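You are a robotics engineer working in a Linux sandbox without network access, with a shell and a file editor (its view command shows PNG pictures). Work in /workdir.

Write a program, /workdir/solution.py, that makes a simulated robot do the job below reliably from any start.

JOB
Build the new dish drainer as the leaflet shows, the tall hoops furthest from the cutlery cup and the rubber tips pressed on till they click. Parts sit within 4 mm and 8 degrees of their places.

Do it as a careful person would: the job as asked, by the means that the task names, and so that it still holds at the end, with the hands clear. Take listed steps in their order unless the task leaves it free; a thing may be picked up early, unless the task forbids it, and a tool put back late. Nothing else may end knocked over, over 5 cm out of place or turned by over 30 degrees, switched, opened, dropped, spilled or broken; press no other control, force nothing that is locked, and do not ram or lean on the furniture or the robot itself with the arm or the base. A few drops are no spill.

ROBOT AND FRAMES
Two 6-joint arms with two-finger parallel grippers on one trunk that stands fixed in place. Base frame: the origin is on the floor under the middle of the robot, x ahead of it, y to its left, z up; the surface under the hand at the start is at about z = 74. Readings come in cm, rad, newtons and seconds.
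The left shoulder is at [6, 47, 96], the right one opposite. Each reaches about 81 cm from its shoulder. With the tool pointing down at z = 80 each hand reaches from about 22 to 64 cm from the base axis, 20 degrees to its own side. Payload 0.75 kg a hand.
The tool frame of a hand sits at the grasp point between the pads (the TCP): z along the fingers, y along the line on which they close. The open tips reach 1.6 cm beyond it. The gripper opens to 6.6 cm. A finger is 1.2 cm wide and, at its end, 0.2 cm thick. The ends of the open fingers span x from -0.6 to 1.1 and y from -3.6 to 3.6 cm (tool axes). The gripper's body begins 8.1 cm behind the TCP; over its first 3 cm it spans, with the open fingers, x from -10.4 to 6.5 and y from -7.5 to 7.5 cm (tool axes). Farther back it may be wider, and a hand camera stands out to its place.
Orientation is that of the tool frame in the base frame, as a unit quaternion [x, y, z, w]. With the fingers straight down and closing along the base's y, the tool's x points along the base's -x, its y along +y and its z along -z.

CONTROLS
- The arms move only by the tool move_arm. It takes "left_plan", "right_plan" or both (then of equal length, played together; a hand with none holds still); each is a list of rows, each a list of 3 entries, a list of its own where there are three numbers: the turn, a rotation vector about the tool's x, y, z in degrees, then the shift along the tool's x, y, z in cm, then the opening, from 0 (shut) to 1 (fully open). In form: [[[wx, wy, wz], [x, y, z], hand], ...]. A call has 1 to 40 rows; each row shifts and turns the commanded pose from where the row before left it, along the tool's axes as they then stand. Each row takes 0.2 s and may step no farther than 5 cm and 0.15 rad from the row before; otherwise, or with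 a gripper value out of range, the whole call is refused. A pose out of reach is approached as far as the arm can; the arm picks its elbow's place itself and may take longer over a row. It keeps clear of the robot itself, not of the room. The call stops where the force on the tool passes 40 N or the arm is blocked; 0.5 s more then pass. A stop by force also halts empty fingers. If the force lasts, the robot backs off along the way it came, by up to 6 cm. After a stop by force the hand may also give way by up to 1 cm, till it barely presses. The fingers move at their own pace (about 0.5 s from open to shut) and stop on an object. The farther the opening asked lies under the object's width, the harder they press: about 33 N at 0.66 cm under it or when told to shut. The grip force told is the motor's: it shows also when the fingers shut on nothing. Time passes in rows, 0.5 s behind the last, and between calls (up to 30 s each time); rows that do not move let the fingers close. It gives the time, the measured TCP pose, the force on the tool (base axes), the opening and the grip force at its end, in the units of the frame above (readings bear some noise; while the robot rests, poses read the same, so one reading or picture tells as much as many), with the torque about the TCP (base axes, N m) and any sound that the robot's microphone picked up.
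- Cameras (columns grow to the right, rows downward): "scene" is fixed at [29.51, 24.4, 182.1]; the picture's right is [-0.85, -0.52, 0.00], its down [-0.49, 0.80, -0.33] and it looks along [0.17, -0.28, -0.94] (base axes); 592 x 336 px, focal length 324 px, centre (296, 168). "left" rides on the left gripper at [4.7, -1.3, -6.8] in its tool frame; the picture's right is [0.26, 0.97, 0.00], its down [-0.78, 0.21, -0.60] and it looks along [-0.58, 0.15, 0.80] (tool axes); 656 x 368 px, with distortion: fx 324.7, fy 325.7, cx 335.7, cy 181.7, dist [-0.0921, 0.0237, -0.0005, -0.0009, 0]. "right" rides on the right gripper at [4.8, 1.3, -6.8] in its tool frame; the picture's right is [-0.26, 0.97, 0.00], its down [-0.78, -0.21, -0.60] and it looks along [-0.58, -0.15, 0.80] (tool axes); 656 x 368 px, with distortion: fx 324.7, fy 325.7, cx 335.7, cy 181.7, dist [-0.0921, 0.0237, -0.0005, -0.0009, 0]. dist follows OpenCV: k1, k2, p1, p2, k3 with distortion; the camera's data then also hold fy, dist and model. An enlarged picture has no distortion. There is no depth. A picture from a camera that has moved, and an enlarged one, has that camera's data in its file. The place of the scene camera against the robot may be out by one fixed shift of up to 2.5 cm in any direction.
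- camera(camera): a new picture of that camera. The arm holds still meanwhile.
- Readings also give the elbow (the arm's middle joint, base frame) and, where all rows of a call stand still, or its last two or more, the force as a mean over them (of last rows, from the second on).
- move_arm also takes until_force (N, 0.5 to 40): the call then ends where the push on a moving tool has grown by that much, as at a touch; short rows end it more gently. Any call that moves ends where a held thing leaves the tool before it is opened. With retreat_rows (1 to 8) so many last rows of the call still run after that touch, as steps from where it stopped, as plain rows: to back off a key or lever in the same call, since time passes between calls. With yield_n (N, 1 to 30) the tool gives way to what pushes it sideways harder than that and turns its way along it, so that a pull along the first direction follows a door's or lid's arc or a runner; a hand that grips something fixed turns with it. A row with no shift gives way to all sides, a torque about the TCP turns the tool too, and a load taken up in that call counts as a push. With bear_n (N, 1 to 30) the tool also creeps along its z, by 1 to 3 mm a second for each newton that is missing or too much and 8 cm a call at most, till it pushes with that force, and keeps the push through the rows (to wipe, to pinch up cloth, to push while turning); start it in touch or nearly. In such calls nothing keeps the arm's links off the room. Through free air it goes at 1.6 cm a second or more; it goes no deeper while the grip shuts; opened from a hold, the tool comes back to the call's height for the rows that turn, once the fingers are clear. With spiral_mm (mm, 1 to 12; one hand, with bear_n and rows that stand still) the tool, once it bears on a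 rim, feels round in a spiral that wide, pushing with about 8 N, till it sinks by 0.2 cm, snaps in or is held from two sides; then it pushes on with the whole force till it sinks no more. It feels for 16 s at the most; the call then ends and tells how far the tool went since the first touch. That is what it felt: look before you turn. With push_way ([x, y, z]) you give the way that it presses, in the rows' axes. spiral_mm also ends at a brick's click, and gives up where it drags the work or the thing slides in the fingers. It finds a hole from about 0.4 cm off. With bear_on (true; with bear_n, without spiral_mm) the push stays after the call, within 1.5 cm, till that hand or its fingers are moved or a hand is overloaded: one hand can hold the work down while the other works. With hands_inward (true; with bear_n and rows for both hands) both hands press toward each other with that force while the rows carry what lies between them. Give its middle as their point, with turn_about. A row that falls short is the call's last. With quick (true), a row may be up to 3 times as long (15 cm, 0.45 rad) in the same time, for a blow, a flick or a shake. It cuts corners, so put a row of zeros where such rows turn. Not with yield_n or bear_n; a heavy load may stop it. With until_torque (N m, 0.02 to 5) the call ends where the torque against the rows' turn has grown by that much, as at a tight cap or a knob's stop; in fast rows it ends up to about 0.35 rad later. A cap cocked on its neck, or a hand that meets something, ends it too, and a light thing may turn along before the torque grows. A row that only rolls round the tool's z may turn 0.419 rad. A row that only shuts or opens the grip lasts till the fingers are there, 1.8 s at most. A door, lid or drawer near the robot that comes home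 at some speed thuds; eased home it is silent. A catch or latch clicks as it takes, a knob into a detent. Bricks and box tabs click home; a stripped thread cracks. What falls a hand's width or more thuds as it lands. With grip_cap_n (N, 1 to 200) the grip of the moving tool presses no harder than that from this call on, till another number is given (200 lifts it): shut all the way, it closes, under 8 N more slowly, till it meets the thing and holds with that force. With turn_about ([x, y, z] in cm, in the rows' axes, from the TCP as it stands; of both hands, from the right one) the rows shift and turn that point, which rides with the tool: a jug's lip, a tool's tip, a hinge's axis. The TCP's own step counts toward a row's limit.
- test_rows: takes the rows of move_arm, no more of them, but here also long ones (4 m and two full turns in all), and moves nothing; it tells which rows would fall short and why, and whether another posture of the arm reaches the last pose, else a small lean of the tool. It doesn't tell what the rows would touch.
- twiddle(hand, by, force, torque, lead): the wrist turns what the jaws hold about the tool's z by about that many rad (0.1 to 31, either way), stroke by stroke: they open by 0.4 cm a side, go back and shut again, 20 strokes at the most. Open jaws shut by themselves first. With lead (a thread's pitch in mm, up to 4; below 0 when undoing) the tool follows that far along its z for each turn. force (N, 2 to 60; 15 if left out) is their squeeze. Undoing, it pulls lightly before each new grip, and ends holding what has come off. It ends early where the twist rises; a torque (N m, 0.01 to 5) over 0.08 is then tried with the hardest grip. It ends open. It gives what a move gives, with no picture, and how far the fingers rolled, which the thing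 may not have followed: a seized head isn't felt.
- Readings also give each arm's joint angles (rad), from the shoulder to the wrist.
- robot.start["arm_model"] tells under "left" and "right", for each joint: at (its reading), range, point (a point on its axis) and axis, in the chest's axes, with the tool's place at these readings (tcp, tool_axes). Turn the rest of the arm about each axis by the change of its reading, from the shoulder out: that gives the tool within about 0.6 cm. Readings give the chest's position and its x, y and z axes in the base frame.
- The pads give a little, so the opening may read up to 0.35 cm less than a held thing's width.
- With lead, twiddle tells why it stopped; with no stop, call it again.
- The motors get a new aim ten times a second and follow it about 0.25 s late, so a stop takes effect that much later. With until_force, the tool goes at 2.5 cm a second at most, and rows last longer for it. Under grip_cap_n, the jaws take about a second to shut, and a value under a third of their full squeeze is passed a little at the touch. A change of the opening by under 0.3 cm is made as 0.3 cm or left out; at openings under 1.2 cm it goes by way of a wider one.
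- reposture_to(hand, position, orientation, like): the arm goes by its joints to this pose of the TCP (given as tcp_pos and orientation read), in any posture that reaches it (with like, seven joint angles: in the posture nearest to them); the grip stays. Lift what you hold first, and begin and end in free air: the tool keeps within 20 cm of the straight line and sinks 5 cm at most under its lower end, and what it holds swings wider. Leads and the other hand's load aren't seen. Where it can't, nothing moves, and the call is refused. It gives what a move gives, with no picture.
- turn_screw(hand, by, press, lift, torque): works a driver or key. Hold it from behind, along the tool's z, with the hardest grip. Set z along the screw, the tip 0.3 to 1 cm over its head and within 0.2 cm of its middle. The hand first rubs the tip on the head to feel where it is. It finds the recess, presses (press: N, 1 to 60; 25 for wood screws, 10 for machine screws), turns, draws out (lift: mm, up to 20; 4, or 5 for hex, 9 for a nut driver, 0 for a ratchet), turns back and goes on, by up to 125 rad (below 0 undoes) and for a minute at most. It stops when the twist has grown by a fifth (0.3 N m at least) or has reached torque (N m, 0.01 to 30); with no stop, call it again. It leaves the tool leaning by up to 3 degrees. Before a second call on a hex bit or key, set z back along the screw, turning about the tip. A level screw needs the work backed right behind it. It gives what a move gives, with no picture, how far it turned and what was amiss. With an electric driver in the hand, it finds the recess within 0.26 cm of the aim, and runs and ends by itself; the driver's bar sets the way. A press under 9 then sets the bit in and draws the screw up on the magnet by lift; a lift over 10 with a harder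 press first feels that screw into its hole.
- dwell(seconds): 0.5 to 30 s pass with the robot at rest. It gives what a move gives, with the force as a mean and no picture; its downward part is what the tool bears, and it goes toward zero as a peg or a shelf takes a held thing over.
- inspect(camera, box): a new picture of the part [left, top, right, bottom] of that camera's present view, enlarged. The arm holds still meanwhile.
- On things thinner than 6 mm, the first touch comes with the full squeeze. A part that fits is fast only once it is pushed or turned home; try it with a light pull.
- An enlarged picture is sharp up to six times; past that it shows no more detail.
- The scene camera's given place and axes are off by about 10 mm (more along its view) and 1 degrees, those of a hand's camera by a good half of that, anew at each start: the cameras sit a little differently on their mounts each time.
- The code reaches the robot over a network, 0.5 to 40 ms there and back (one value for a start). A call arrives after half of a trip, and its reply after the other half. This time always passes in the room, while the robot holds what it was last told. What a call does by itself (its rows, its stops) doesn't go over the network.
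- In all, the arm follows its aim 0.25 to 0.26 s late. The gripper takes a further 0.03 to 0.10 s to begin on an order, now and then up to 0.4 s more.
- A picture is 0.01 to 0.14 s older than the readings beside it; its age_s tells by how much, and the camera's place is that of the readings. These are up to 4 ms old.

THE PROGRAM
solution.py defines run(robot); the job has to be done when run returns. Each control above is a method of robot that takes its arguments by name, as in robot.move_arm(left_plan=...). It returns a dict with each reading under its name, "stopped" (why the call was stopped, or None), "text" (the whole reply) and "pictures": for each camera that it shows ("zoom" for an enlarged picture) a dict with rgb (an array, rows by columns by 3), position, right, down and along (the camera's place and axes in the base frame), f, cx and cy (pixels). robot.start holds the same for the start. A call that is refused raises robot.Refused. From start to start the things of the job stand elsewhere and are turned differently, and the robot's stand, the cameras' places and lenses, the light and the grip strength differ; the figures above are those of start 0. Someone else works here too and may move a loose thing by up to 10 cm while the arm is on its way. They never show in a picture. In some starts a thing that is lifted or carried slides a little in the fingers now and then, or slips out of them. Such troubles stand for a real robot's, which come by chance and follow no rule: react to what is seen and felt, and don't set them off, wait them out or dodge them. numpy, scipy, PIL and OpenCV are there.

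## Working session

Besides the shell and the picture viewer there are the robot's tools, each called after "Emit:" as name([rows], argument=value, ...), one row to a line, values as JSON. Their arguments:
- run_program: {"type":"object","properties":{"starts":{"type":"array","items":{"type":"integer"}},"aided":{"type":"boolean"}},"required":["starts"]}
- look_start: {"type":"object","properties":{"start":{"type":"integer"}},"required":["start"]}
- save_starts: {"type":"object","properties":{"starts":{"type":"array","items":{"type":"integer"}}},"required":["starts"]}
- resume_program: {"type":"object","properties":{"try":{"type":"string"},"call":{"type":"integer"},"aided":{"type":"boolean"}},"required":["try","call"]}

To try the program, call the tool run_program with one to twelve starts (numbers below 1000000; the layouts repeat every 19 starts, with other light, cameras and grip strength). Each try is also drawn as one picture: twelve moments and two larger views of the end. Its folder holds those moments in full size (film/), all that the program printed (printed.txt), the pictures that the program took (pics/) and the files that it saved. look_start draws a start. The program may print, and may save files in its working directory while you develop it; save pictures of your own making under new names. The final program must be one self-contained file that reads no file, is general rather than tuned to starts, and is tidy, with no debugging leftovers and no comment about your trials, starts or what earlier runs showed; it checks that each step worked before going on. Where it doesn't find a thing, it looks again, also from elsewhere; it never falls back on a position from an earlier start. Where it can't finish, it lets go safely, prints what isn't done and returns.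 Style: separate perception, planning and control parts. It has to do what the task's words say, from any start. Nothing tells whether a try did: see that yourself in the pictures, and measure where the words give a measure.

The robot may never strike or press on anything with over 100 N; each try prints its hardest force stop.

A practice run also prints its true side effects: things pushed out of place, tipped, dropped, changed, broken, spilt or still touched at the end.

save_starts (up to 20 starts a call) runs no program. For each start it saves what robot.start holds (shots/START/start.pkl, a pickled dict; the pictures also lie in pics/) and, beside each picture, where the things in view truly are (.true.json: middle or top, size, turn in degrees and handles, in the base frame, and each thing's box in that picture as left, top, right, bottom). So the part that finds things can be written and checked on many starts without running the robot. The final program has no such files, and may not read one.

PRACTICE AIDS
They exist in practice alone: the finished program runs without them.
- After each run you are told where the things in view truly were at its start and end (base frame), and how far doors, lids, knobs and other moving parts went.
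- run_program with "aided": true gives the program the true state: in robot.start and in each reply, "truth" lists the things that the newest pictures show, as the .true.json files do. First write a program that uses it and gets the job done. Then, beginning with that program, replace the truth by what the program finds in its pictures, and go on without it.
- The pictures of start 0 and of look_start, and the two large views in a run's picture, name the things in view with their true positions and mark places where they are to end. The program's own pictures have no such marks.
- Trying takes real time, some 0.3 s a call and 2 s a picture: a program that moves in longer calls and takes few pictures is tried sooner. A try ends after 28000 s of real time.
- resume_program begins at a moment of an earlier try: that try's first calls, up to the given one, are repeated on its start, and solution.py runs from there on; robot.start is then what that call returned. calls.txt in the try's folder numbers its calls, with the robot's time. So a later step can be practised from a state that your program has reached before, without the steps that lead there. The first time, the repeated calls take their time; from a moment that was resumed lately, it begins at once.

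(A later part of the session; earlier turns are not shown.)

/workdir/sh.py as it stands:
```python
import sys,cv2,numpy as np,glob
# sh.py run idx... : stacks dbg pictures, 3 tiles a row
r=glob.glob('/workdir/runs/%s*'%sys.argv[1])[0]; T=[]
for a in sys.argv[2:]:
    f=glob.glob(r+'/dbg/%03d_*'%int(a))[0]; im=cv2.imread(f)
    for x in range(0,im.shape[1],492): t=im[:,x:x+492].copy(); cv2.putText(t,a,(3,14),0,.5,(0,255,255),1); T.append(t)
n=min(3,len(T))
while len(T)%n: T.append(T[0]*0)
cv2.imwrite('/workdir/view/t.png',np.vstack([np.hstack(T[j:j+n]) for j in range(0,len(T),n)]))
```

```bash
cd /workdir && cat src/50_world.py; ls runs/061_start178/dbg | head -40
```

```text
# ======================================================================================
# Planning: what is where, and free ways through it
# ======================================================================================
ROOMY = 2.4
OVER_THE_TABLE = Body([("deck", block((20, -80, 0), (90, 80, TABLE_Z + 13.5)))])


def travel_cost(start, end):
    return np.sum(abs(end - start) * [1, 1, 1, 0.5, 0.5, 0.3], axis=-1)


class Part:
    """One part of the kit: loose, held by an arm, or placed on the deck or on another part, its carrier."""

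    def __init__(self, world, kind, frame):
        self.world, self.kind, self.body = world, kind, kind.body
        self.holder, self.grasp, self.placed, self.carrier = None, None, False, None
        self.relative, self.home, self.mishaps = frame, frame, 0

    @property
    def base(self):
        if self.placed:
            return self.carrier.pose if self.carrier else self.world.deck
        return self.holder.tool if self.holder else np.eye(4)

    @property
    def pose(self):
        return self.base @ self.relative

    @pose.setter
    def pose(self, frame):
        self.relative = inverse(self.base) @ frame

    def shift_from(self, relative):
        """How far the part has got from this earlier pose against its base."""
        return np.linalg.norm(apply(relative, self.body.marks) - apply(self.relative, self.body.marks), axis=1).max()

    def pass_to(self, holder, grasp=None, seat=None):
        frame = self.pose
        self.holder, self.grasp, self.placed = holder, grasp, seat is not None
        self.carrier = seat.base.part if seat and seat.base else None
        self.pose = frame


class World:
    """The arms, the deck and the parts. Until it is surveyed, anything may stand anywhere on the table."""

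    def __init__(self, arms):
        self.arms, self.parts = arms, []
        self.table, self.deck, self.leaflet = TABLE_Z, None, None
        self.surveyed = False

    def held_by(self, arm):
        return next((part for part in self.parts if part.holder is arm), None)

    def seat_pose(self, seat):
        return (seat.base.part.pose if seat.base else self.deck) @ seat.relative

    def seated(self, seat):
        """Whether the seat's part sits as it should."""
        part = seat.part
        if part.kind is TIP or seat.base and not seat.base.part:
            return True
        error = inverse(self.seat_pose(seat)) @ part.pose
        turn = abs(wrapped(heading(error), np.pi)) if part.kind.turns == 2 else 0
        steepest = 0.05 if part.body.hollow else min(0.39 / part.body.middle[2], 0.115)
        return np.hypot(*error[:2, 3]) < 0.55 and -0.6 < error[2, 3] < 0.34 and turn < 0.1 and lean(error) < steepest

    def things(self, without=()):
        """The (body, pose) pairs of the parts and the deck's fittings."""
        parts = [(part.body, part.pose) for part in self.parts
                 if part not in without and not (part.carrier and part.carrier in without)]
        return parts + [(DECK, self.deck)] * (self.deck is not None and DECK not in without)

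    def robot_in_view(self, arm, q):
        """What of the robot may show in this arm's camera when it stands at readings q."""
        return [(finger_body(arm.opening), arm.chain.tool(q)), (PLATFORM, np.eye(4)), *arm.partner.shape()]


class Space:
    """What one arm, and the part that it may carry, has to keep clear of."""

    # Room to be left in addition by the three links, the palm, the fingers and a carried part.
    EXTRA = (1.2, 1.2, 0.8, 0.6, 0.0, 0.0)

    def __init__(self, world, arm, without=(), others=None, loaded=True):
        self.arm, self.floor, held = arm, world.table + TRAY_FLOOR, world.held_by(arm)
        self.carried = (held.body, held.relative) if held and loaded else None
        others = arm.partner.shape() if others is None else others
        things = [*world.things([*without, held]), *others, (PLATFORM_EDGE, np.eye(4))]
        self.clouds = [apply(frame, body.cloud) for body, frame in things]
        self.lows = np.array([cloud.min(axis=0) for cloud in self.clouds])
        self.highs = np.array([cloud.max(axis=0) for cloud in self.clouds])
        solids = [(body, np.eye(4)) for body in [PLATFORM, TRUNK] + [OVER_THE_TABLE] * (not world.surveyed)]
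        anchor = world.deck if world.leaflet is None else world.leaflet
        solids += [(DECK_PLATE, world.deck), (LEAFLET, anchor)] * (anchor is not None)
        self.solids = [(body, inverse(frame)) for body, frame in solids]
        if anchor is None:
            # Walls may stand close beside the shoulders, though not where the arm is now.
            across = np.vstack([apply(frame, body.corners) for body, frame in arm.shape()[1:]])[:, 1]
            self.walls = min(-57, across.min() - ROOMY), max(57, across.max() + ROOMY)
        else:
            self.walls = np.clip(anchor[1, 3] + np.array([-60, 60]), [-62, 57], [-57, 62])

    def clearance(self, q, opening, enough=ROOMY):
        things = self.arm.shape(q, opening)
        if self.carried:
            things.append((self.carried[0], things[-1][1] @ self.carried[1]))
        placed = [apply(frame, body.corners) for body, frame in things]
        folded = 3 * (things[1][0].distances(apply(inverse(things[1][1]), placed[3])).min() - 0.4)
        ends, across = np.vstack(placed[2:]), np.vstack(placed[1:])[:, 1]
        spare = np.repeat(np.subtract(0.7, 2 * np.array(self.EXTRA[2:len(placed)])), list(map(len, placed[2:])))
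        least = min(enough, folded, (ends[:, 2] - self.floor + spare).min(),
                    across.min() - self.walls[0], self.walls[1] - across.max(),
                    *((body.distances(apply(back, ends)) + spare).min() for body, back in self.solids))
        for (body, frame), corners, extra in zip(things, placed, self.EXTRA):
            near = np.all((self.lows < corners.max(axis=0) + least + extra)
                          & (self.highs > corners.min(axis=0) - least - extra), axis=1)
            if least > 0 and near.any():
                points = np.vstack([self.clouds[k] for k in np.nonzero(near)[0]])
                least = body.clearance(frame, points, least + extra) - extra
        return least

    def roomy(self, q, opening):
        return self.clearance(q, opening) > ROOMY - 0.01

    def way_out(self, tool, direction, opening, least=0.0, most=17.0):
        """The nearest pose in this direction that is roomy, or else the roomiest that can be reached along it."""
        chain, best = self.arm.chain, (-np.inf, tool)
        last = chain.reach(tool)
        tightest = min(self.clearance(last, opening), 0.6) - 0.4
        for distance in np.arange(least, most + 0.1):
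            there = shifted(tool, direction * distance)
            q = chain.reach(there)
            if chain.room(q) < min(chain.room(last), -0.03) or abs(q - last).max() > 0.8:
                break
            last, clearance = q, self.clearance(q, opening)
            if clearance > best[0] - 0.02:
                best = (clearance, there)
            if not tightest < clearance < ROOMY - 0.01:
                break
        return best[1]


class Route:
    """A way through a space. It keeps about as clear as its ends are; where an end is tight, it soon gains room."""

    def __init__(self, space, start, end, opening):
        self.space, self.ends, self.opening = space, np.array([start, end]), opening
        self.margins = np.array([0.85 * space.clearance(q, opening) - 0.05 for q in self.ends])
        self.wanted = max(self.margins.min(), 0.5)

    @staticmethod
    def _sweep(start, end):
        """About how far the hand goes between these readings."""
        return np.sum(abs(end - start) * [60, 60, 50, 25, 30, 13], axis=-1)

    def _free(self, q, wanted):
        need = min(wanted, *self.margins + 0.1 * self._sweep(self.ends, q))
        return self.space.clearance(q, self.opening, need + 0.01) >= need

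    def _passable(self, start, end, travelled=False):
        wanted = max(self.wanted * (0.6 if travelled else 1), 0.5)
        count = int(self._sweep(start, end) / max(1.7 * wanted, 1.2)) + 1
        shares = sorted(np.arange(1, count + 1) / count, key=lambda share: abs(share - 0.5))
        return all(self._free(start + (end - start) * share, wanted) for share in shares)

    def _shortened(self, path):
        """The waypoints after the first, without those that can be skipped."""
        k = next(k for k in range(len(path) - 1, 0, -1) if k == 1 or self._passable(path[0], path[k]))
        return [path[k]] + (self._shortened(path[k:]) if k + 1 < len(path) else [])

    def waypoints(self, trail):
        """The straight way if it is free. Otherwise ways are grown from both ends till they meet; the first of them
        leads back along the trail by which the arm came."""
        if self._passable(*self.ends):
            return [self.ends[1]]
        random, trees = np.random.default_rng(0), [[[end]] for end in self.ends]
        for q in itertools.takewhile(lambda q: self._passable(trees[0][-1][-1], q, True), reversed(trail)):
            trees[0].append([*trees[0][-1], q])
        for attempt in range(500):
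            own, other = trees[attempt % 2], trees[1 - attempt % 2]
            branch = own[random.integers(len(own))]
            q = branch[-1] + random.normal(size=6) * [0.2, 0.15, 0.25, 0.15, 0.25, 0.2] * min(attempt / 20, 1)
            q += random.uniform(0, 0.3) * (other[0][0] - branch[-1]) - random.uniform(0, 0.25) * np.eye(6)[1]
            if self.space.arm.chain.room(q) > 0 and self._free(q, self.wanted) and self._passable(branch[-1], q):
                own.append([*branch, q])
                nearest = min(other, key=lambda twig: travel_cost(q, twig[-1]))
                if self._passable(q, nearest[-1]):
                    path = own[-1] + nearest[::-1]
                    return self._shortened(path[::-1] if attempt % 2 else path)
        return None
001_glance.jpg
002_measure.jpg
003_measure.jpg
004_measure.jpg
005_measure.jpg
006_glance.jpg
007_measure.jpg
008_measure.jpg
009_measure.jpg
010_measure.jpg
011_measure.jpg
012_measure.jpg
013_glance.jpg
014_measure.jpg
015_measure.jpg
016_measure.jpg
017_measure.jpg
018_glance.jpg
019_measure.jpg
020_measure.jpg
021_measure.jpg
022_measure.jpg
023_glance.jpg
024_measure.jpg
025_find.jpg
026_glance.jpg
027_measure.jpg
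028_glance.jpg
029_measure.jpg
030_measure.jpg
031_measure.jpg
032_measure.jpg
033_glance.jpg
034_measure.jpg
035_measure.jpg
036_measure.jpg
037_measure.jpg
038_measure.jpg
039_find.jpg
040_find.jpg
```

```bash
cd /workdir && python3 sh.py 061_start178 25 26 27 39 40 && grep -n 'tall hoop\|PRINT' runs/061_start178/log.txt | awk '$2>=981' | cut -c1-200 | head -20; grep -n '!!' runs/061_start178/log.txt | cut -c1-200
```

```text
502:1104 2768  PRINT Looking again, as the post did not go in.
684:1538 3623   X at_rest the tall hoop is not where it was 
685:1538 3623  X check the tall hoop is not where it was 
686:1538 3623  PRINT Looking again, as the tall hoop is not where it was.
687:1538 3623  > recover tall hoop[46.31 21.16 75.42 h0 l2.7] True
688:1538 3623   > find_anew tall hoop[46.31 21.16 75.42 h0 l2.7]
692:1553 3661     find tall hoop 0 of 1 123_find
693:1565 3696     find tall hoop 0 of 1 124_find
694:1577 3723     find tall hoop 0 of 1 125_find
695:1589 3750     find tall hoop 0 of 1 126_find
696:1602 3775     find tall hoop 0 of 1 127_find
697:1615 3804     find tall hoop 0 of 1 128_find
698:1627 3829     find tall hoop 0 of 1 129_find
699:1639 3864     find tall hoop 0 of 1 130_find
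700:1651 3895     find tall hoop 0 of 1 131_find
701:1663 3927     find tall hoop 0 of 1 132_find
702:1675 3962     find tall hoop 0 of 1 133_find
703:1687 3988     find tall hoop 0 of 1 134_find
704:1699 4020     find tall hoop 0 of 1 135_find
705:1711 4052     find tall hoop 0 of 1 136_find
129: 335  734   !! move_arm stopped in row 31 (left hand): the held thing left the tool; the commanded pose is now the measured one heard: thud, thud | stopped in row 31 (left hand): the held thing le
271: 557 1619   !! move_arm None heard: thud 
272: 558 1622   !! move_arm None heard: thud, thud 
535:1198 2950    !! move_arm None heard: snap 
572:1279 3109    !! move_arm None heard: snap 
595:1325 3215    !! move_arm None heard: snap 
```

View /workdir/view/t.png

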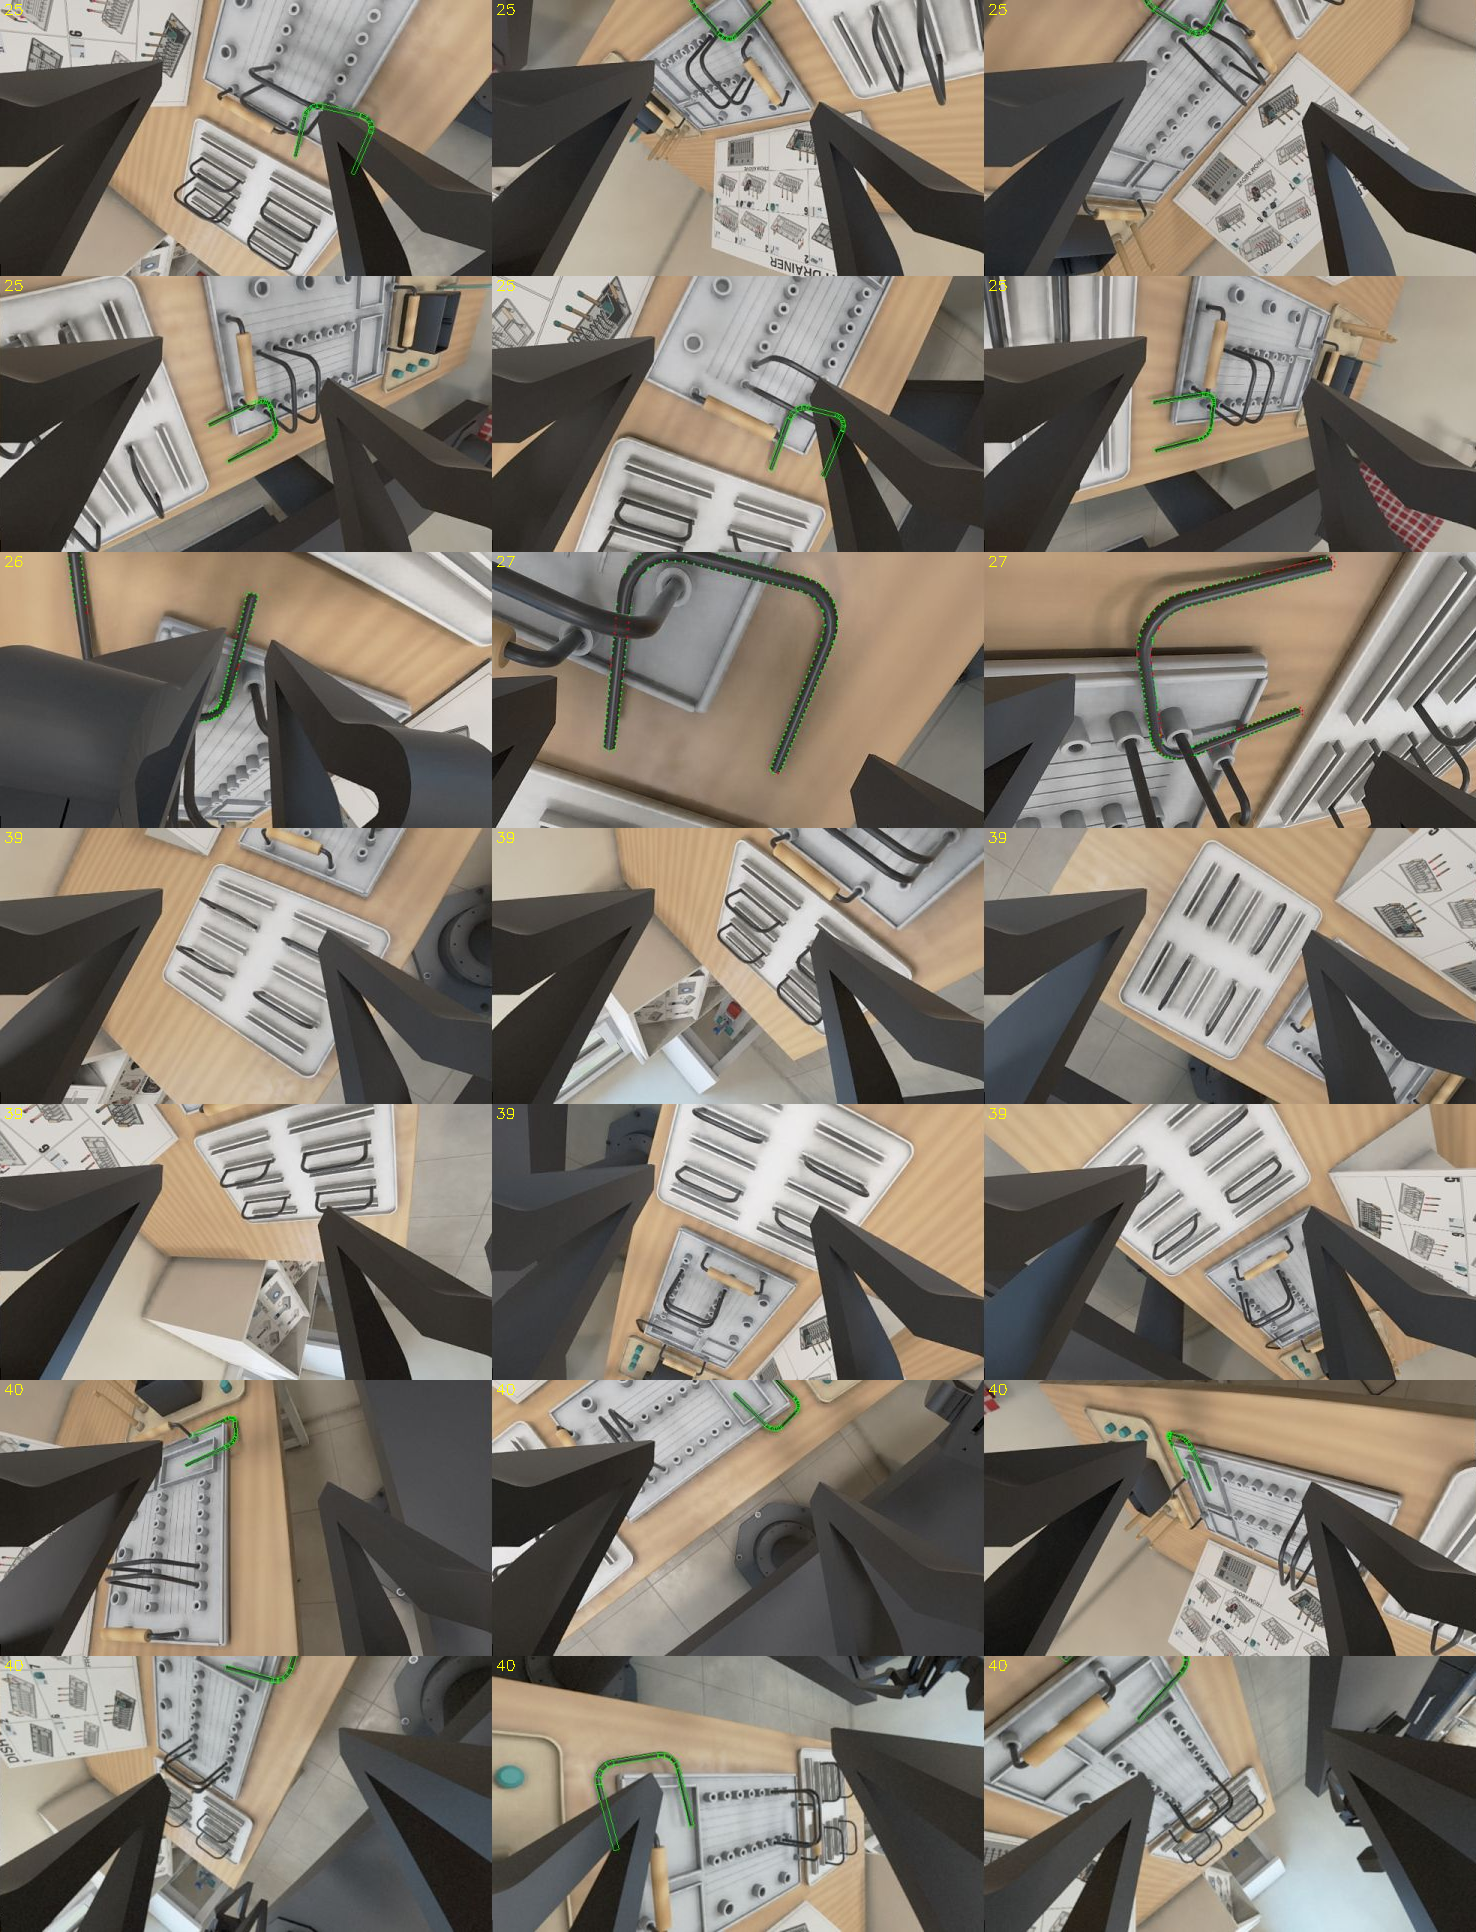

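```bash
cd /workdir && for d in runs/04[2-9]_start* runs/05[0-9]_start* runs/061_start*; do [ -f $d/log.txt ] || continue; head -1 $d/log.txt | grep -q '^ *[0-9][0-9][0-9] ' && continue; n=$(grep -c '!! .*left the tool' $d/log.txt); ok=$(grep -c 'drainer is built' $d/log.txt); if [ $n -gt 0 ] || [ $ok -eq 0 ]; then echo "$d slips $n ok $ok $(grep -A3 '!! .*left the tool' $d/log.txt | grep -o 'X [a-z_]*' | tr '\n' ' ') $(grep -A14 '!! .*left the tool' $d/log.txt | grep -o 'find [a-z ]*[0-9] of [0-9].*\]' | head -2| tr '\n' ' ')"; fi; done; ls -d runs/04[2-9]_start* runs/05[0-9]_start* runs/061_start* | wc -l
```

```text
runs/042_start119 slips 1 ok 1 X pick  find low hoop 1 of 1 [51.95 35.70 74.51 h-180 l0.2] 
runs/043_start124 slips 0 ok 0  
runs/043_start125 slips 0 ok 0  
runs/043_start127 slips 0 ok 0  
runs/043_start128 slips 0 ok 0  
runs/043_start133 slips 0 ok 0  
runs/043_start135 slips 0 ok 0  
runs/043_start136 slips 0 ok 0  
runs/043_start139 slips 0 ok 0  
runs/045_start120 slips 0 ok 0  
runs/045_start124 slips 0 ok 0  
runs/045_start126 slips 0 ok 0  
runs/045_start127 slips 0 ok 0  
runs/045_start130 slips 0 ok 0  
runs/045_start131 slips 0 ok 0  
runs/045_start133 slips 0 ok 0  
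runs/045_start139 slips 0 ok 0  
runs/046_start0 slips 0 ok 0  
runs/046_start1 slips 0 ok 0  
runs/047_start121 slips 0 ok 0  
runs/047_start122 slips 0 ok 0  
runs/047_start127 slips 0 ok 0  
runs/047_start129 slips 0 ok 0  
runs/047_start132 slips 0 ok 0  
runs/047_start133 slips 0 ok 0  
runs/047_start137 slips 0 ok 0  
runs/047_start139 slips 0 ok 0  
runs/048_start122 slips 0 ok 0  
runs/048_start127 slips 0 ok 0  
runs/048_start129 slips 0 ok 0  
runs/048_start132 slips 0 ok 0  
runs/048_start133 slips 0 ok 0  
runs/048_start137 slips 0 ok 0  
runs/048_start139 slips 0 ok 0  
runs/049_start153 slips 0 ok 0  
runs/049_start167 slips 2 ok 1 X insert X insert  find low hoop 1 of 1 [68.97 15.48 76.30 h171 l107.2] find cup 1 of 1 [58.14 -23.59 74.21 h-6 l2.2] 
runs/050_start154 slips 1 ok 1 X insert  find low hoop 1 of 1 [39.50 6.46 76.47 h4 l56.4] 
runs/050_start158 slips 0 ok 0  
runs/050_start162 slips 1 ok 1 X insert  find low hoop 1 of 1 [35.85 19.38 76.27 h167 l101.9] 
runs/051_start186 slips 0 ok 0  
runs/056_start522 slips 1 ok 0 X _press X insert  
runs/057_start522 slips 0 ok 0  
runs/058_start522 slips 0 ok 0  
runs/061_start176 slips 1 ok 1 X recover  find tall hoop 1 of 1 [36.26 4.33 76.00 h153 l90.2] 
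runs/061_start178 slips 1 ok 0 X insert  find tall hoop 1 of 1 [40.01 25.74 74.91 h-168 l81.2] 
92
```

```bash
cd /workdir && cat src/54_grasps.py src/20_kit.py; sed -n 1,81p src/15_body.py
```

```text
# ======================================================================================
# Planning: grasps
# ======================================================================================
STAND_OFF = 4.5


class Grasp:
    """A tool pose in a part's frame. Risk rates how surely it holds, skew how badly it suits putting the part in."""

    def __init__(self, kind, frame, width, risk=0.0, skew=0.0):
        self.kind, self.frame, self.width, self.risk, self.skew = kind, frame, width, risk, skew
        self.opening = min(width + 1.25, FULL_OPENING)

    def moved(self, frame):
        """The same grasp, taken as sound, at another pose in the part's frame."""
        grasp = Grasp(self.kind, frame, self.width, self.risk, self.skew)
        grasp.fits = True
        return grasp

    def hand(self, hand, back=0.0):
        frame = backed(self.frame, back)
        return [(palm_body(hand), frame), (finger_body(self.opening), frame)]

    def fits(self):
        """Whether the open hand gets there without touching the part."""
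        return all(body.clearance(frame, self.kind.body.cloud, 1.0) > 0.25
                   for hand, back in [("left", 0), ("right", 0), ("left", STAND_OFF / 2)]
                   for body, frame in self.hand(hand, back))


def pinches(kind, point, outward, along, width, pitches, leans=(0,), risk=0.0, depths=(0.4, 1.0)):
    """Grasps of this point that come from outward, leaned about along and pitched toward it by these degrees."""
    for leaned, pitch, flip, depth in itertools.product(np.radians(leans), np.radians(pitches), (1, -1), depths):
        closing = cross(along, outward)
        turn = rotation(along * leaned) @ rotation(-closing * pitch) @ axes(-outward, flip * closing)
        slant = np.arccos(np.clip(-turn[2, 2], -1, 1))
        yield Grasp(kind, pose(turn, point) @ pose(None, [-0.15, 0, -depth]), width, risk + 0.5 * (depth - 0.4),
                    0.6 * slant ** 2 + 3 * turn[2, 1] ** 2 + 0.12 * np.hypot(*point[:2]))


@functools.cache
def grasps(kind):
    """All grasps of a kind of part, but for those that its turns give."""
    top, wire, wide = kind.body.high[2], 0.55, range(-60, 61, 15)
    leans, flat = (-30, -15, 0, 15, 30), (-90, -60, 60, 90)
    if kind in (TALL_HOOP, LOW_HOOP):
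        bar, slope = top - wire / 2, unit([1, 0, 1])
        sites = [([x, 0, bar], Z, X, wire, wide, leans) for x in (0, 1.2, 2.3)]
        sites += [([2.5, 0, bar - 2] + 2 * slope, slope, cross(Y, slope), wire, range(-45, 46, 15), (0,), 0.2),
                  ([4.5, 0, bar - 3], X, Z, wire, range(-45, 46, 15), (0,), 0.3)]
        sites += [(*site, wire, (-40, -20, 0, 20, 40), flat, 0.5, (1.4,))
                  for site in [([0, 0, bar], Z, X), ([4.5, 0, bar - 3.5], X, Z)]]
    elif kind is HANDLE:
        sites = [([x, 0, top - 0.8], Z, X, 1.6, wide, leans) for x in (0, 1.6, 3.1)]
        sites += [([x, 0, top - 0.8], Z, X, 1.6, (-40, -20, 0, 20, 40), flat, 0.3, (1.1,)) for x in (0, 2.5)]
    elif kind is POST:
        sites = [([0, 0, z], X, Z, 1.36, range(-45, 91, 15), (0,), 0.0, (0.4, 1.15)) for z in (10.2, 8.5, 6.3, 3.8)]
    elif kind is TIP:
        sites = [([0, 0, 1.15], X, Z, 1.86, range(-60, 91, 10), (0,), 0.0, (0.9, 1.15))]
    elif kind is LEDGE:
        sites = [([0, 0, top], Z, X, 0.33, range(-45, 46, 15), (0,), 0.0, (0.85,))]
    elif kind is DIVIDER:
        sites = [([x, 0, top - 0.9], Z, X, 0.36, range(-75, 76, 15)) for x in (0, 0.8)]
        sites += [([1.5, 0, z], X, Z, 0.36, range(-45, 46, 15), (0,), 0.2) for z in (2.0, 5.5)]
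        sites += [([0, 0, z], Y, Z, 4.8, range(-45, 46, 15), (0,), 0.6, (1.5,)) for z in (3.0, 5.0)]
    else:
        x, y, z = kind.body.high - [0.15, 0.15, 0.6]
        fine, depths = range(-60, 61, 5 if kind is DISH else 15), (1.2,) if kind is DISH else (0.3, 1.0)
        sites = [([share * x, 0, z], Z, X, 2 * y + 0.3, fine, (0,), 0.0, depths) for share in (0, 0.3, 0.6)]
        sites += [([x, share * y, z], Z, Y, 0.3, fine, (0,), 0.3, depths) for share in (-0.55, 0, 0.55)]
        sites += [([share * x, y, z], Z, X, 0.3, fine, (0,), 0.3, depths) for share in (-0.55, 0, 0.55)]
    return [grasp for site in sites for grasp in pinches(kind, *site)]


@functools.cache
def grasps_when_fallen(kind):
    """All grasps of a kind of part, with those that suit it when it lies on its side or upside down."""
    top, slight, flat = kind.body.high[2], (-40, -20, 0, 20, 40), [*range(-135, -44, 15), *range(45, 136, 15)]
    if kind in (TALL_HOOP, LOW_HOOP):
        places = [([x, 0, top - 0.275], Z, X) for x in (0, 2)] + [([4.5, 0, z], X, Z) for z in (1.2, top - 2.8)]
        sites = [(*place, 0.55, slight, flat, 0.5, (1.4,)) for place in places]
    elif kind is HANDLE:
        sites = [([x, 0, top - 0.8], Z, X, 1.6, slight, flat, 0.3, (1.1,)) for x in (0, 3)]
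        sites += [([5.5, 0, 1.5], X, Z, 0.55, slight, flat, 0.8, (1.4,))]
    elif kind is POST:
        sites = [([0, 0, z], X, Z, 1.36, range(-60, 61, 15), (0,), 0.2, (1.35,)) for z in (10.2, 8.5, 6.3, 3.8, 1.2)]
    elif kind is TIP:
        sites = [([0, 0, 1.0], X, Z, 1.86, range(-90, 91, 10), (0,), 0.2, (1.15, 1.35))]
    elif kind is DIVIDER:
        sites = [([0, 0, z], Y, Z, 4.8, range(-30, 31, 15), (0,), 0.7, (1.55,)) for z in (1.2, 7.0)]
    else:
        length, width = 2 * kind.body.high[:2]
        sites = [([x, 0, 0.8], -Z, X, width, range(-45, 46, 15), (0,), 0.5, (0.6,)) for x in (0, length / 3)]
        sites += [([length / 2 - 0.8, 0, top / 2], X, Z, width, range(-45, 46, 15), (0,), 0.5, (0.6,))]
    return grasps(kind) + [grasp for site in sites for grasp in pinches(kind, *site)]


def turns(kind):
    return np.array([pose(rot_z(2 * np.pi * k / kind.turns)) for k in range(kind.turns)])


def hands_apart(first, second, hand):
    """How far two hands stay from each other while a part goes from the first grasp, of this hand, to the second."""
    least = 1.5
    for back, other_back in [(0, 0), (0, STAND_OFF / 2), (STAND_OFF / 2, 0), (0, STAND_OFF), (STAND_OFF, 0)]:
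        for (body, frame), extra in zip(first.hand(hand, back), (0.6, 0.0)):
            points = np.vstack([apply(at, other.cloud) for other, at in second.hand(OTHER[hand], other_back)])
            least = body.clearance(frame, points, least + extra) - extra
            if least < 0:
                return least
    return least


# An arm with a grasp on a part that has the pose frame.
Hold = collections.namedtuple("Hold", "cost arm grasp frame")


class Stances:
    """The ways in which an arm can grip a part at one pose, or let it go there. Slack loosens the limits."""

    def __init__(self, space, choices, frame, slack=0.0):
        kind, chain, self.tightest = choices[0].kind, space.arm.chain, 0.15 - slack
        self.space, self.choices, self.frames, self.holds = space, choices, frame @ turns(kind), {}
        tools = self.frames @ np.array([grasp.frame for grasp in choices])[:, None]
        stops = np.array([tools] * 6)
        for stop, (back, rise) in zip(stops, [(0, 0), (0.5, 0), (1, 0), (0, 3), (0, kind.depth + 6), (1, 5)]):
            stop[..., :3, 3] += rise * Z - back * STAND_OFF * tools[..., :3, 2]
        self.postures = chain.reach(stops)
        room = chain.room(self.postures).min(axis=0)
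        lowest = (tools[..., 2, :3] @ finger_body(2.0).corners.T).min(axis=-1) + tools[..., 2, 3]
        usable = ((room > 0.01 - 0.15 * slack) & (abs(self.postures - self.postures[0]).max(axis=(0, -1)) < 0.9 + slack)
                  & (lowest > apply(frame, kind.body.corners)[:, 2].min() - 0.1 - 2 * slack))
        self.strain = np.where(usable, 3 * np.maximum(0.25 - room, 0) + 0.06 * self.postures[0, ..., 3] ** 2, np.inf)
        self.least = self.strain.min(axis=1)

    def hold(self, index):
        """The best hold with this one of the grasps; its cost is infinite if there is none."""
        if index not in self.holds:
            grasp = self.choices[index]
            best = Hold(np.inf, self.space.arm, grasp, None)
            for turn in np.argsort(self.strain[index]):
                if self.strain[index, turn] > best.cost - 0.2 or np.isinf(self.strain[index, turn]) or not grasp.fits:
                    break
                clearance = 0.9
                for q in self.postures[:4, index, turn]:
                    clearance = self.space.clearance(q, grasp.opening, clearance) if clearance > self.tightest else -1.0
                cost = self.strain[index, turn] + 4 * (0.9 - clearance) ** 2
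                if clearance > self.tightest and cost < best.cost:
                    best = Hold(cost, self.space.arm, grasp, self.frames[turn])
            self.holds[index] = best
        return self.holds[index]


class InAir:
    """Like Stances, for a part in the air: there the arm is free to use any of these grasps."""

    def __init__(self, arm, choices, frame=None):
        self.arm, self.choices, self.frame, self.least = arm, choices, frame, np.zeros(len(choices))

    def hold(self, index):
        return Hold(0.0 if self.choices[index].fits else np.inf, self.arm, self.choices[index], self.frame)
# ======================================================================================
# The kit. The deck's x runs along it toward the cup; each part has its origin at its foot.
# ======================================================================================
TABLE_Z = 74.0
TRAY_FLOOR, DECK_FLOOR = 0.4, 1.4
HOOP_PITCH, HOOP_SPAN, HANDLE_SPAN = 2.6, 9.0, 11.0
SOCKETS = np.array(
    [[-12.5 + HOOP_PITCH * i, -4.0 + s * HOOP_SPAN / 2, 2.9, 0.335, 0.7] for i in range(8) for s in (-1, 1)]
    + [[16.0 * end, s * HANDLE_SPAN / 2, 2.9, 0.335, 0.7] for end in (-1, 1) for s in (-1, 1)]
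    + [[-10.98 + 7.495 * i, 8.18, 3.0, 0.75, 1.1] for i in range(3)])


def arch(span, height, corner):
    """The pieces of a wire bent into two legs and a bar."""
    side = [[span / 2, 0, 0]] + [[span / 2 - corner * (1 - np.cos(a)), 0, height - corner * (1 - np.sin(a))]
                                 for a in np.linspace(0, np.pi / 2, 5)]
    line = np.array(side + [[-x, y, z] for x, y, z in side[::-1]])
    return [("black", rod(a, b, 0.275)) for a, b in zip(line, line[1:])]


# Turns: how many turns about its upright axis leave a part alike. Depth: how far it goes into its place.
# Stands: whether it may be set down on the table.
Kind = collections.namedtuple("Kind", "name turns depth stands body")
HANDLE = Kind("handle", 2, 1.6, False,
              Body(arch(HANDLE_SPAN, 5.15, 1.0) + [("beech", rod([-4.17, 0, 5.15], [4.17, 0, 5.15], 0.8, 24))]))
TALL_HOOP = Kind("tall hoop", 2, 1.6, False, Body(arch(HOOP_SPAN, 9.5, 2.0)))
LOW_HOOP = Kind("low hoop", 2, 1.6, False, Body(arch(HOOP_SPAN, 6.0, 2.0)))
POST = Kind("post", 24, 1.6, False, Body(
    [("beech", lathe([(0.68, 0), (0.68, 11.0)])), ("beech", lathe([(0.43, 11.0), (0.43, 12.05)]))], turned=True))
TIP = Kind("tip", 24, 1.1, True, Body([("teal", lathe([(0.93, 0), (0.93, 1.62), (0.62, 2.0)]))], turned=True))
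DISH = Kind("sponge dish", 2, 0.9, True, Body([("black", tub([(6.95, 5.5, 0), (7.0, 5.6, 2.52)], 0.62))], hollow=True))
CUP = Kind("cup", 2, 1.2, True, Body([("black", tub([(10.95, 5.5, 0), (11.0, 5.6, 7.85)], 0.62))], hollow=True))
DIVIDER = Kind("divider", 2, 7.6, False, Body([("teal", np.vstack(
    [block((-x, -0.18, z), (x, 0.18, z)) for x, z in [(2.4, 0), (2.4, 7.65), (1.54, 9.62), (1.25, 9.82)]]))]))
CUP_SEAT, DISH_SEAT = (11.03, -4.5), (11.03, 6.8)
# The near wall of the cup's frame, by which the deck can be taken.
LEDGE = Kind("deck", 2, 0.0, False, Body([("deck", block((-2.8, -0.16, 0), (2.8, 0.16, 1.2)))]))
LEDGE_PLACE = pose(None, [CUP_SEAT[0], CUP_SEAT[1] - 5.71, DECK_FLOOR])


def frame_walls(seat, length, top):
    half = np.array([3.18, length / 2])
    return [("deck", block((*(seat + low), DECK_FLOOR), (*(seat + high), top)))
            for side in (-1, 1) for way in np.eye(2)
            for low, high in [(-half * (1 - way) + side * way * (half - 0.33), half * (1 - way) + side * way * half)]]


DECK = Body([("deck", lathe([(r, DECK_FLOOR), (r, 3.0)], 12) + [u, v, 0]) for u, v, _, _, r in SOCKETS]
            + frame_walls(CUP_SEAT, 11.75, 2.6) + frame_walls(DISH_SEAT, 7.7, 2.25))
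HOLES = Body([("hole", lathe([(r, z)]) + [u, v, 0]) for u, v, z, r, _ in SOCKETS])
DECK_PLATE = Body([("deck", block((-17.5, -12, 0), (17.5, 12, DECK_FLOOR)))])
LEAFLET = Body([("deck", np.vstack([block((-27, 14, 0), (27, 45, 0)), block((-27, 24, 32), (27, 45, 32))]))])

# Where the trays are looked for first: their middles against the deck, and what they should hold.
TRAYS = [((-34, -2.5), [HANDLE, TALL_HOOP, LOW_HOOP]), ((31, -2), [CUP, DISH, DIVIDER, POST, TIP])]


def holder_height(kind):
    """How much of a part's foot is hidden by what keeps it upright on its tray."""
    return 0.0 if kind.stands else 1.7


class Seat:
    """The place of one part, on the deck or on the part in another seat."""

    def __init__(self, kind, position, turn=np.pi / 2, base=None):
        self.kind, self.base, self.relative = kind, base, pose(rot_z(turn), position)
        self.part = None


def leaflet_steps():
    """All seats, in the order in which they are filled."""
    handles = [Seat(HANDLE, [u, 0, DECK_FLOOR]) for u in SOCKETS[16:20:2, 0]]
    hoops = [Seat(TALL_HOOP if k < 4 else LOW_HOOP, [u, -4.0, DECK_FLOOR]) for k, u in enumerate(SOCKETS[:16:2, 0])]
    posts = [Seat(POST, [u, v, DECK_FLOOR]) for u, v in SOCKETS[[21, 20, 22], :2]]
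    tips = [Seat(TIP, [0, 0, 11.0], base=post) for post in posts]
    dish, cup = Seat(DISH, [*DISH_SEAT, DECK_FLOOR]), Seat(CUP, [*CUP_SEAT, DECK_FLOOR])
    return [*handles, *hoops, *posts, *tips, dish, cup, Seat(DIVIDER, [0, 0, 0.42], base=cup)]
def block(low, high):
    return np.array(list(itertools.product(*zip(low, high))), float)


def lathe(profile, sides=24):
    """The corners of a round piece about z with these (radius, height) pairs."""
    angles = np.arange(sides) * 2 * np.pi / sides
    return np.array([[r * np.cos(a), r * np.sin(a), z] for r, z in profile for a in angles])


def rod(start, end, radius, sides=12):
    along = np.subtract(end, start)
    return apply(pose(axes(along, Y), start), lathe([(radius, 0), (radius, np.linalg.norm(along))], sides))


def tub(levels, corner):
    """The corners of a piece with round upright edges and these (length, width, height) levels."""
    ring = lathe([(corner, 0)], 16) @ rot_z(np.pi / 16).T
    return np.vstack([ring + np.sign(ring) * [length / 2 - corner, width / 2 - corner, 0] + [0, 0, z]
                      for length, width, z in levels])


class Body:
    """A rigid thing made of convex pieces, each given by its material and its corners.

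    Its marks are the points by which its pose is judged: the corners of its box, or the ends of its axis.
    """

    def __init__(self, pieces, spacing=0.4, hollow=False, turned=False):
        self.materials = [material for material, _ in pieces]
        self.pieces = [corners for _, corners in pieces]
        self.corners = np.vstack(self.pieces)
        ends = np.cumsum([len(corners) for corners in self.pieces])
        self.spans = [slice(end - len(corners), end) for end, corners in zip(ends, self.pieces)]
        self.low, self.high = self.corners.min(axis=0), self.corners.max(axis=0)
        self.middle, self.box = (self.low + self.high) / 2, block(self.low, self.high)
        self.marks = self.box * Z if turned else self.box
        self.feet, self.size = self.marks[::2], np.linalg.norm(self.high - self.low)
        self.spacing, self.hollow = spacing, hollow

    def faces(self):
        """The planes of all pieces, and the index at which each piece's planes begin."""
        planes = [np.unique(ConvexHull(corners).equations.round(4), axis=0) for corners in self.pieces]
        return np.vstack(planes), np.cumsum([0] + [len(group) for group in planes[:-1]])

    def cloud(self):
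        """Points spread over the surface."""
        points = []
        for corners in self.pieces:
            hull = ConvexHull(corners)
            for (a, b, c), plane in zip(corners[hull.simplices], hull.equations):
                if not (self.hollow and plane[2] > 0.9):
                    count = int(max(np.linalg.norm([b - a, c - a, c - b], axis=1)) / self.spacing * 1.5) + 1
                    i, j = np.nonzero(np.add.outer(np.arange(count + 1), np.arange(count + 1)) <= count)
                    points.append(a + np.outer(i / count, b - a) + np.outer(j / count, c - a))
        points = np.vstack(points)
        return points[np.unique(np.floor(points / self.spacing), axis=0, return_index=True)[1]]

    def core(self):
        """For each material, some points spread through the inside."""
        points = np.random.default_rng(0).uniform(self.low, self.high, (12000, 3))
        planes, firsts = self.faces
        depths = np.maximum.reduceat(planes[:, :3] @ points.T + planes[:, 3:], firsts)
        inside = depths.min(axis=0) < -0.12
        points, materials = points[inside], np.array(self.materials)[depths.argmin(axis=0)[inside]]
        chosen = np.sort(np.unique(np.floor((points - self.low) / 0.9), axis=0, return_index=True)[1])[:48]
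        return {material: points[chosen][materials[chosen] == material] for material in set(materials[chosen])}

    def distances(self, points):
        """A lower bound of each point's distance from the body; below zero inside it."""
        planes, firsts = self.faces
        return np.maximum.reduceat(planes[:, :3] @ points.T + planes[:, 3:], firsts).min(axis=0)

    def clearance(self, frame, points, enough):
        """How far these points stay from the body at this pose, up to enough."""
        local = (points - frame[:3, 3]) @ frame[:3, :3]
        local = local[np.all(abs(local - self.middle) < self.high - self.middle + enough, axis=1)]
        return self.distances(local).min(initial=enough)
```

```bash
cd /workdir && cat dev/ed.py && grep -n "def fallen" -A4 src/*.py && grep -n "def gap" -A5 src/10_geometry.py && ls runs/061_start178/state && cat dev/noway.py | head -30 && ls dev/s_*.py
```

```text
def sub(f,a,b):
    f='/workdir/'+(f if '/' in f else 'src/'+f)
    s=open(f).read(); assert s.count(a)==1,(f,a,s.count(a)); open(f,'w').write(s.replace(a,b))
src/10_geometry.py:92:def fallen(frame):
src/10_geometry.py-93-    return lean(frame) > 0.25
src/10_geometry.py-94-
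src/10_geometry.py-95-
src/10_geometry.py-96-def wrapped(angle, period=2 * np.pi):
78:def gap(a, b):
79-    """Distance and angle between two poses."""
80-    cosine = (np.trace(a[:3, :3].T @ b[:3, :3]) - 1) / 2
81-    return np.linalg.norm(a[:3, 3] - b[:3, 3]), np.arccos(np.clip(cosine, -1, 1))
82-
83-
00_112.pkl
01_163.pkl
02_232.pkl
03_273.pkl
04_320.pkl
05_467.pkl
06_716.pkl
07_761.pkl
08_808.pkl
09_853.pkl
10_907.pkl
11_981.pkl
12_1061.pkl
13_1157.pkl
14_1205.pkl
15_1286.pkl
16_1332.pkl
17_1399.pkl
18_1447.pkl
from vw import *
import time
job=unp('056_start171/state/02_215.pkl'); w=job.world; L,R=w.arms['left'],w.arms['right']
M=unp('056_start171/moves.pkl')
part=min([p for p in w.parts if p.kind is TALL_HOOP],key=lambda p:np.linalg.norm(p.pose[:2,3]-[37.9,25.3]))
# find the move after which the left hand holds the hoop over the seat and the right one stood still for the failures
ks=[k for k,m in enumerate(M) if m[0]=='left' and np.linalg.norm(L.chain.tool(m[6])[:3,3]-[43.7,2.7,92.3])<1.6]
k=ks[1] if len(ks)>1 else ks[0]; print(ks)
for k in [143,144,145]:
    print(k,M[k][0],M[k][1],M[k][6])
for k in ks[:1]:
    L.q=M[140][6]; R.q=M[142][6]; L.opening=.3; R.opening=6.59
    part.holder=None; part.pose=pose(rot_z(np.radians(-176)),[43.77,2.69,82.76]); part.pass_to(L)
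    sp=Space(w,R); print(k,R.q,R.tool[:3,3],'%.2f'%sp.clearance(R.q,6.59),why(sp,R.q,6.59))
    for x,y,z in [(30,40,34),(24,46,38),(38,34,38)]:
        q=R.chain.reach(pose(axes(-Z,Y),[x,-y,w.table+z])); r=Route(sp,R.q,q,6.59); t=time.time(); p=r.waypoints([])
        print('  ',r.margins,r.wanted,p and len(p),'%.1fs'%(time.time()-t),end=' | ')
        r.wanted=max(r.wanted/2,.5); t=time.time(); p=r.waypoints([]); print(p and len(p),'%.1fs'%(time.time()-t))
    sp=Space(w,R); trail=[M[141][3],M[141][6]]; print([ (m[0],m[1]) for m in M[138:143]])
    for x,y,z in [(30,40,34),(24,46,38),(38,34,38)]:
        q=R.chain.reach(pose(axes(-Z,Y),[x,-y,w.table+z])); t=time.time(); p=Route(sp,R.q,q,6.59).waypoints(trail); print('trail',p and len(p),time.time()-t)
    for start in (M[142][3],):
        R.q=start; way=Route(sp,start,M[142][4],6.59).waypoints([]); print('in',way and len(way))
        if not way:
            r=Route(sp,start,M[142][4],6.59); r.wanted=1.7; way=r.waypoints([]); print('in',way and len(way))
        R.q=M[142][6]; q=R.chain.reach(pose(axes(-Z,Y),[30,-40,w.table+34]))
        p=Route(sp,R.q,q,6.59).waypoints([M[141][3],start,*way[:-1]]); print('out',p and len(p))
dev/s_badpress.py
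dev/s_body.py
dev/s_cal.py
dev/s_cup.py
dev/s_drop.py
dev/s_fine.py
dev/s_hover.py
dev/s_tip.py
dev/s_tiphand.py
dev/s_tub.py
dev/s_var.py
```

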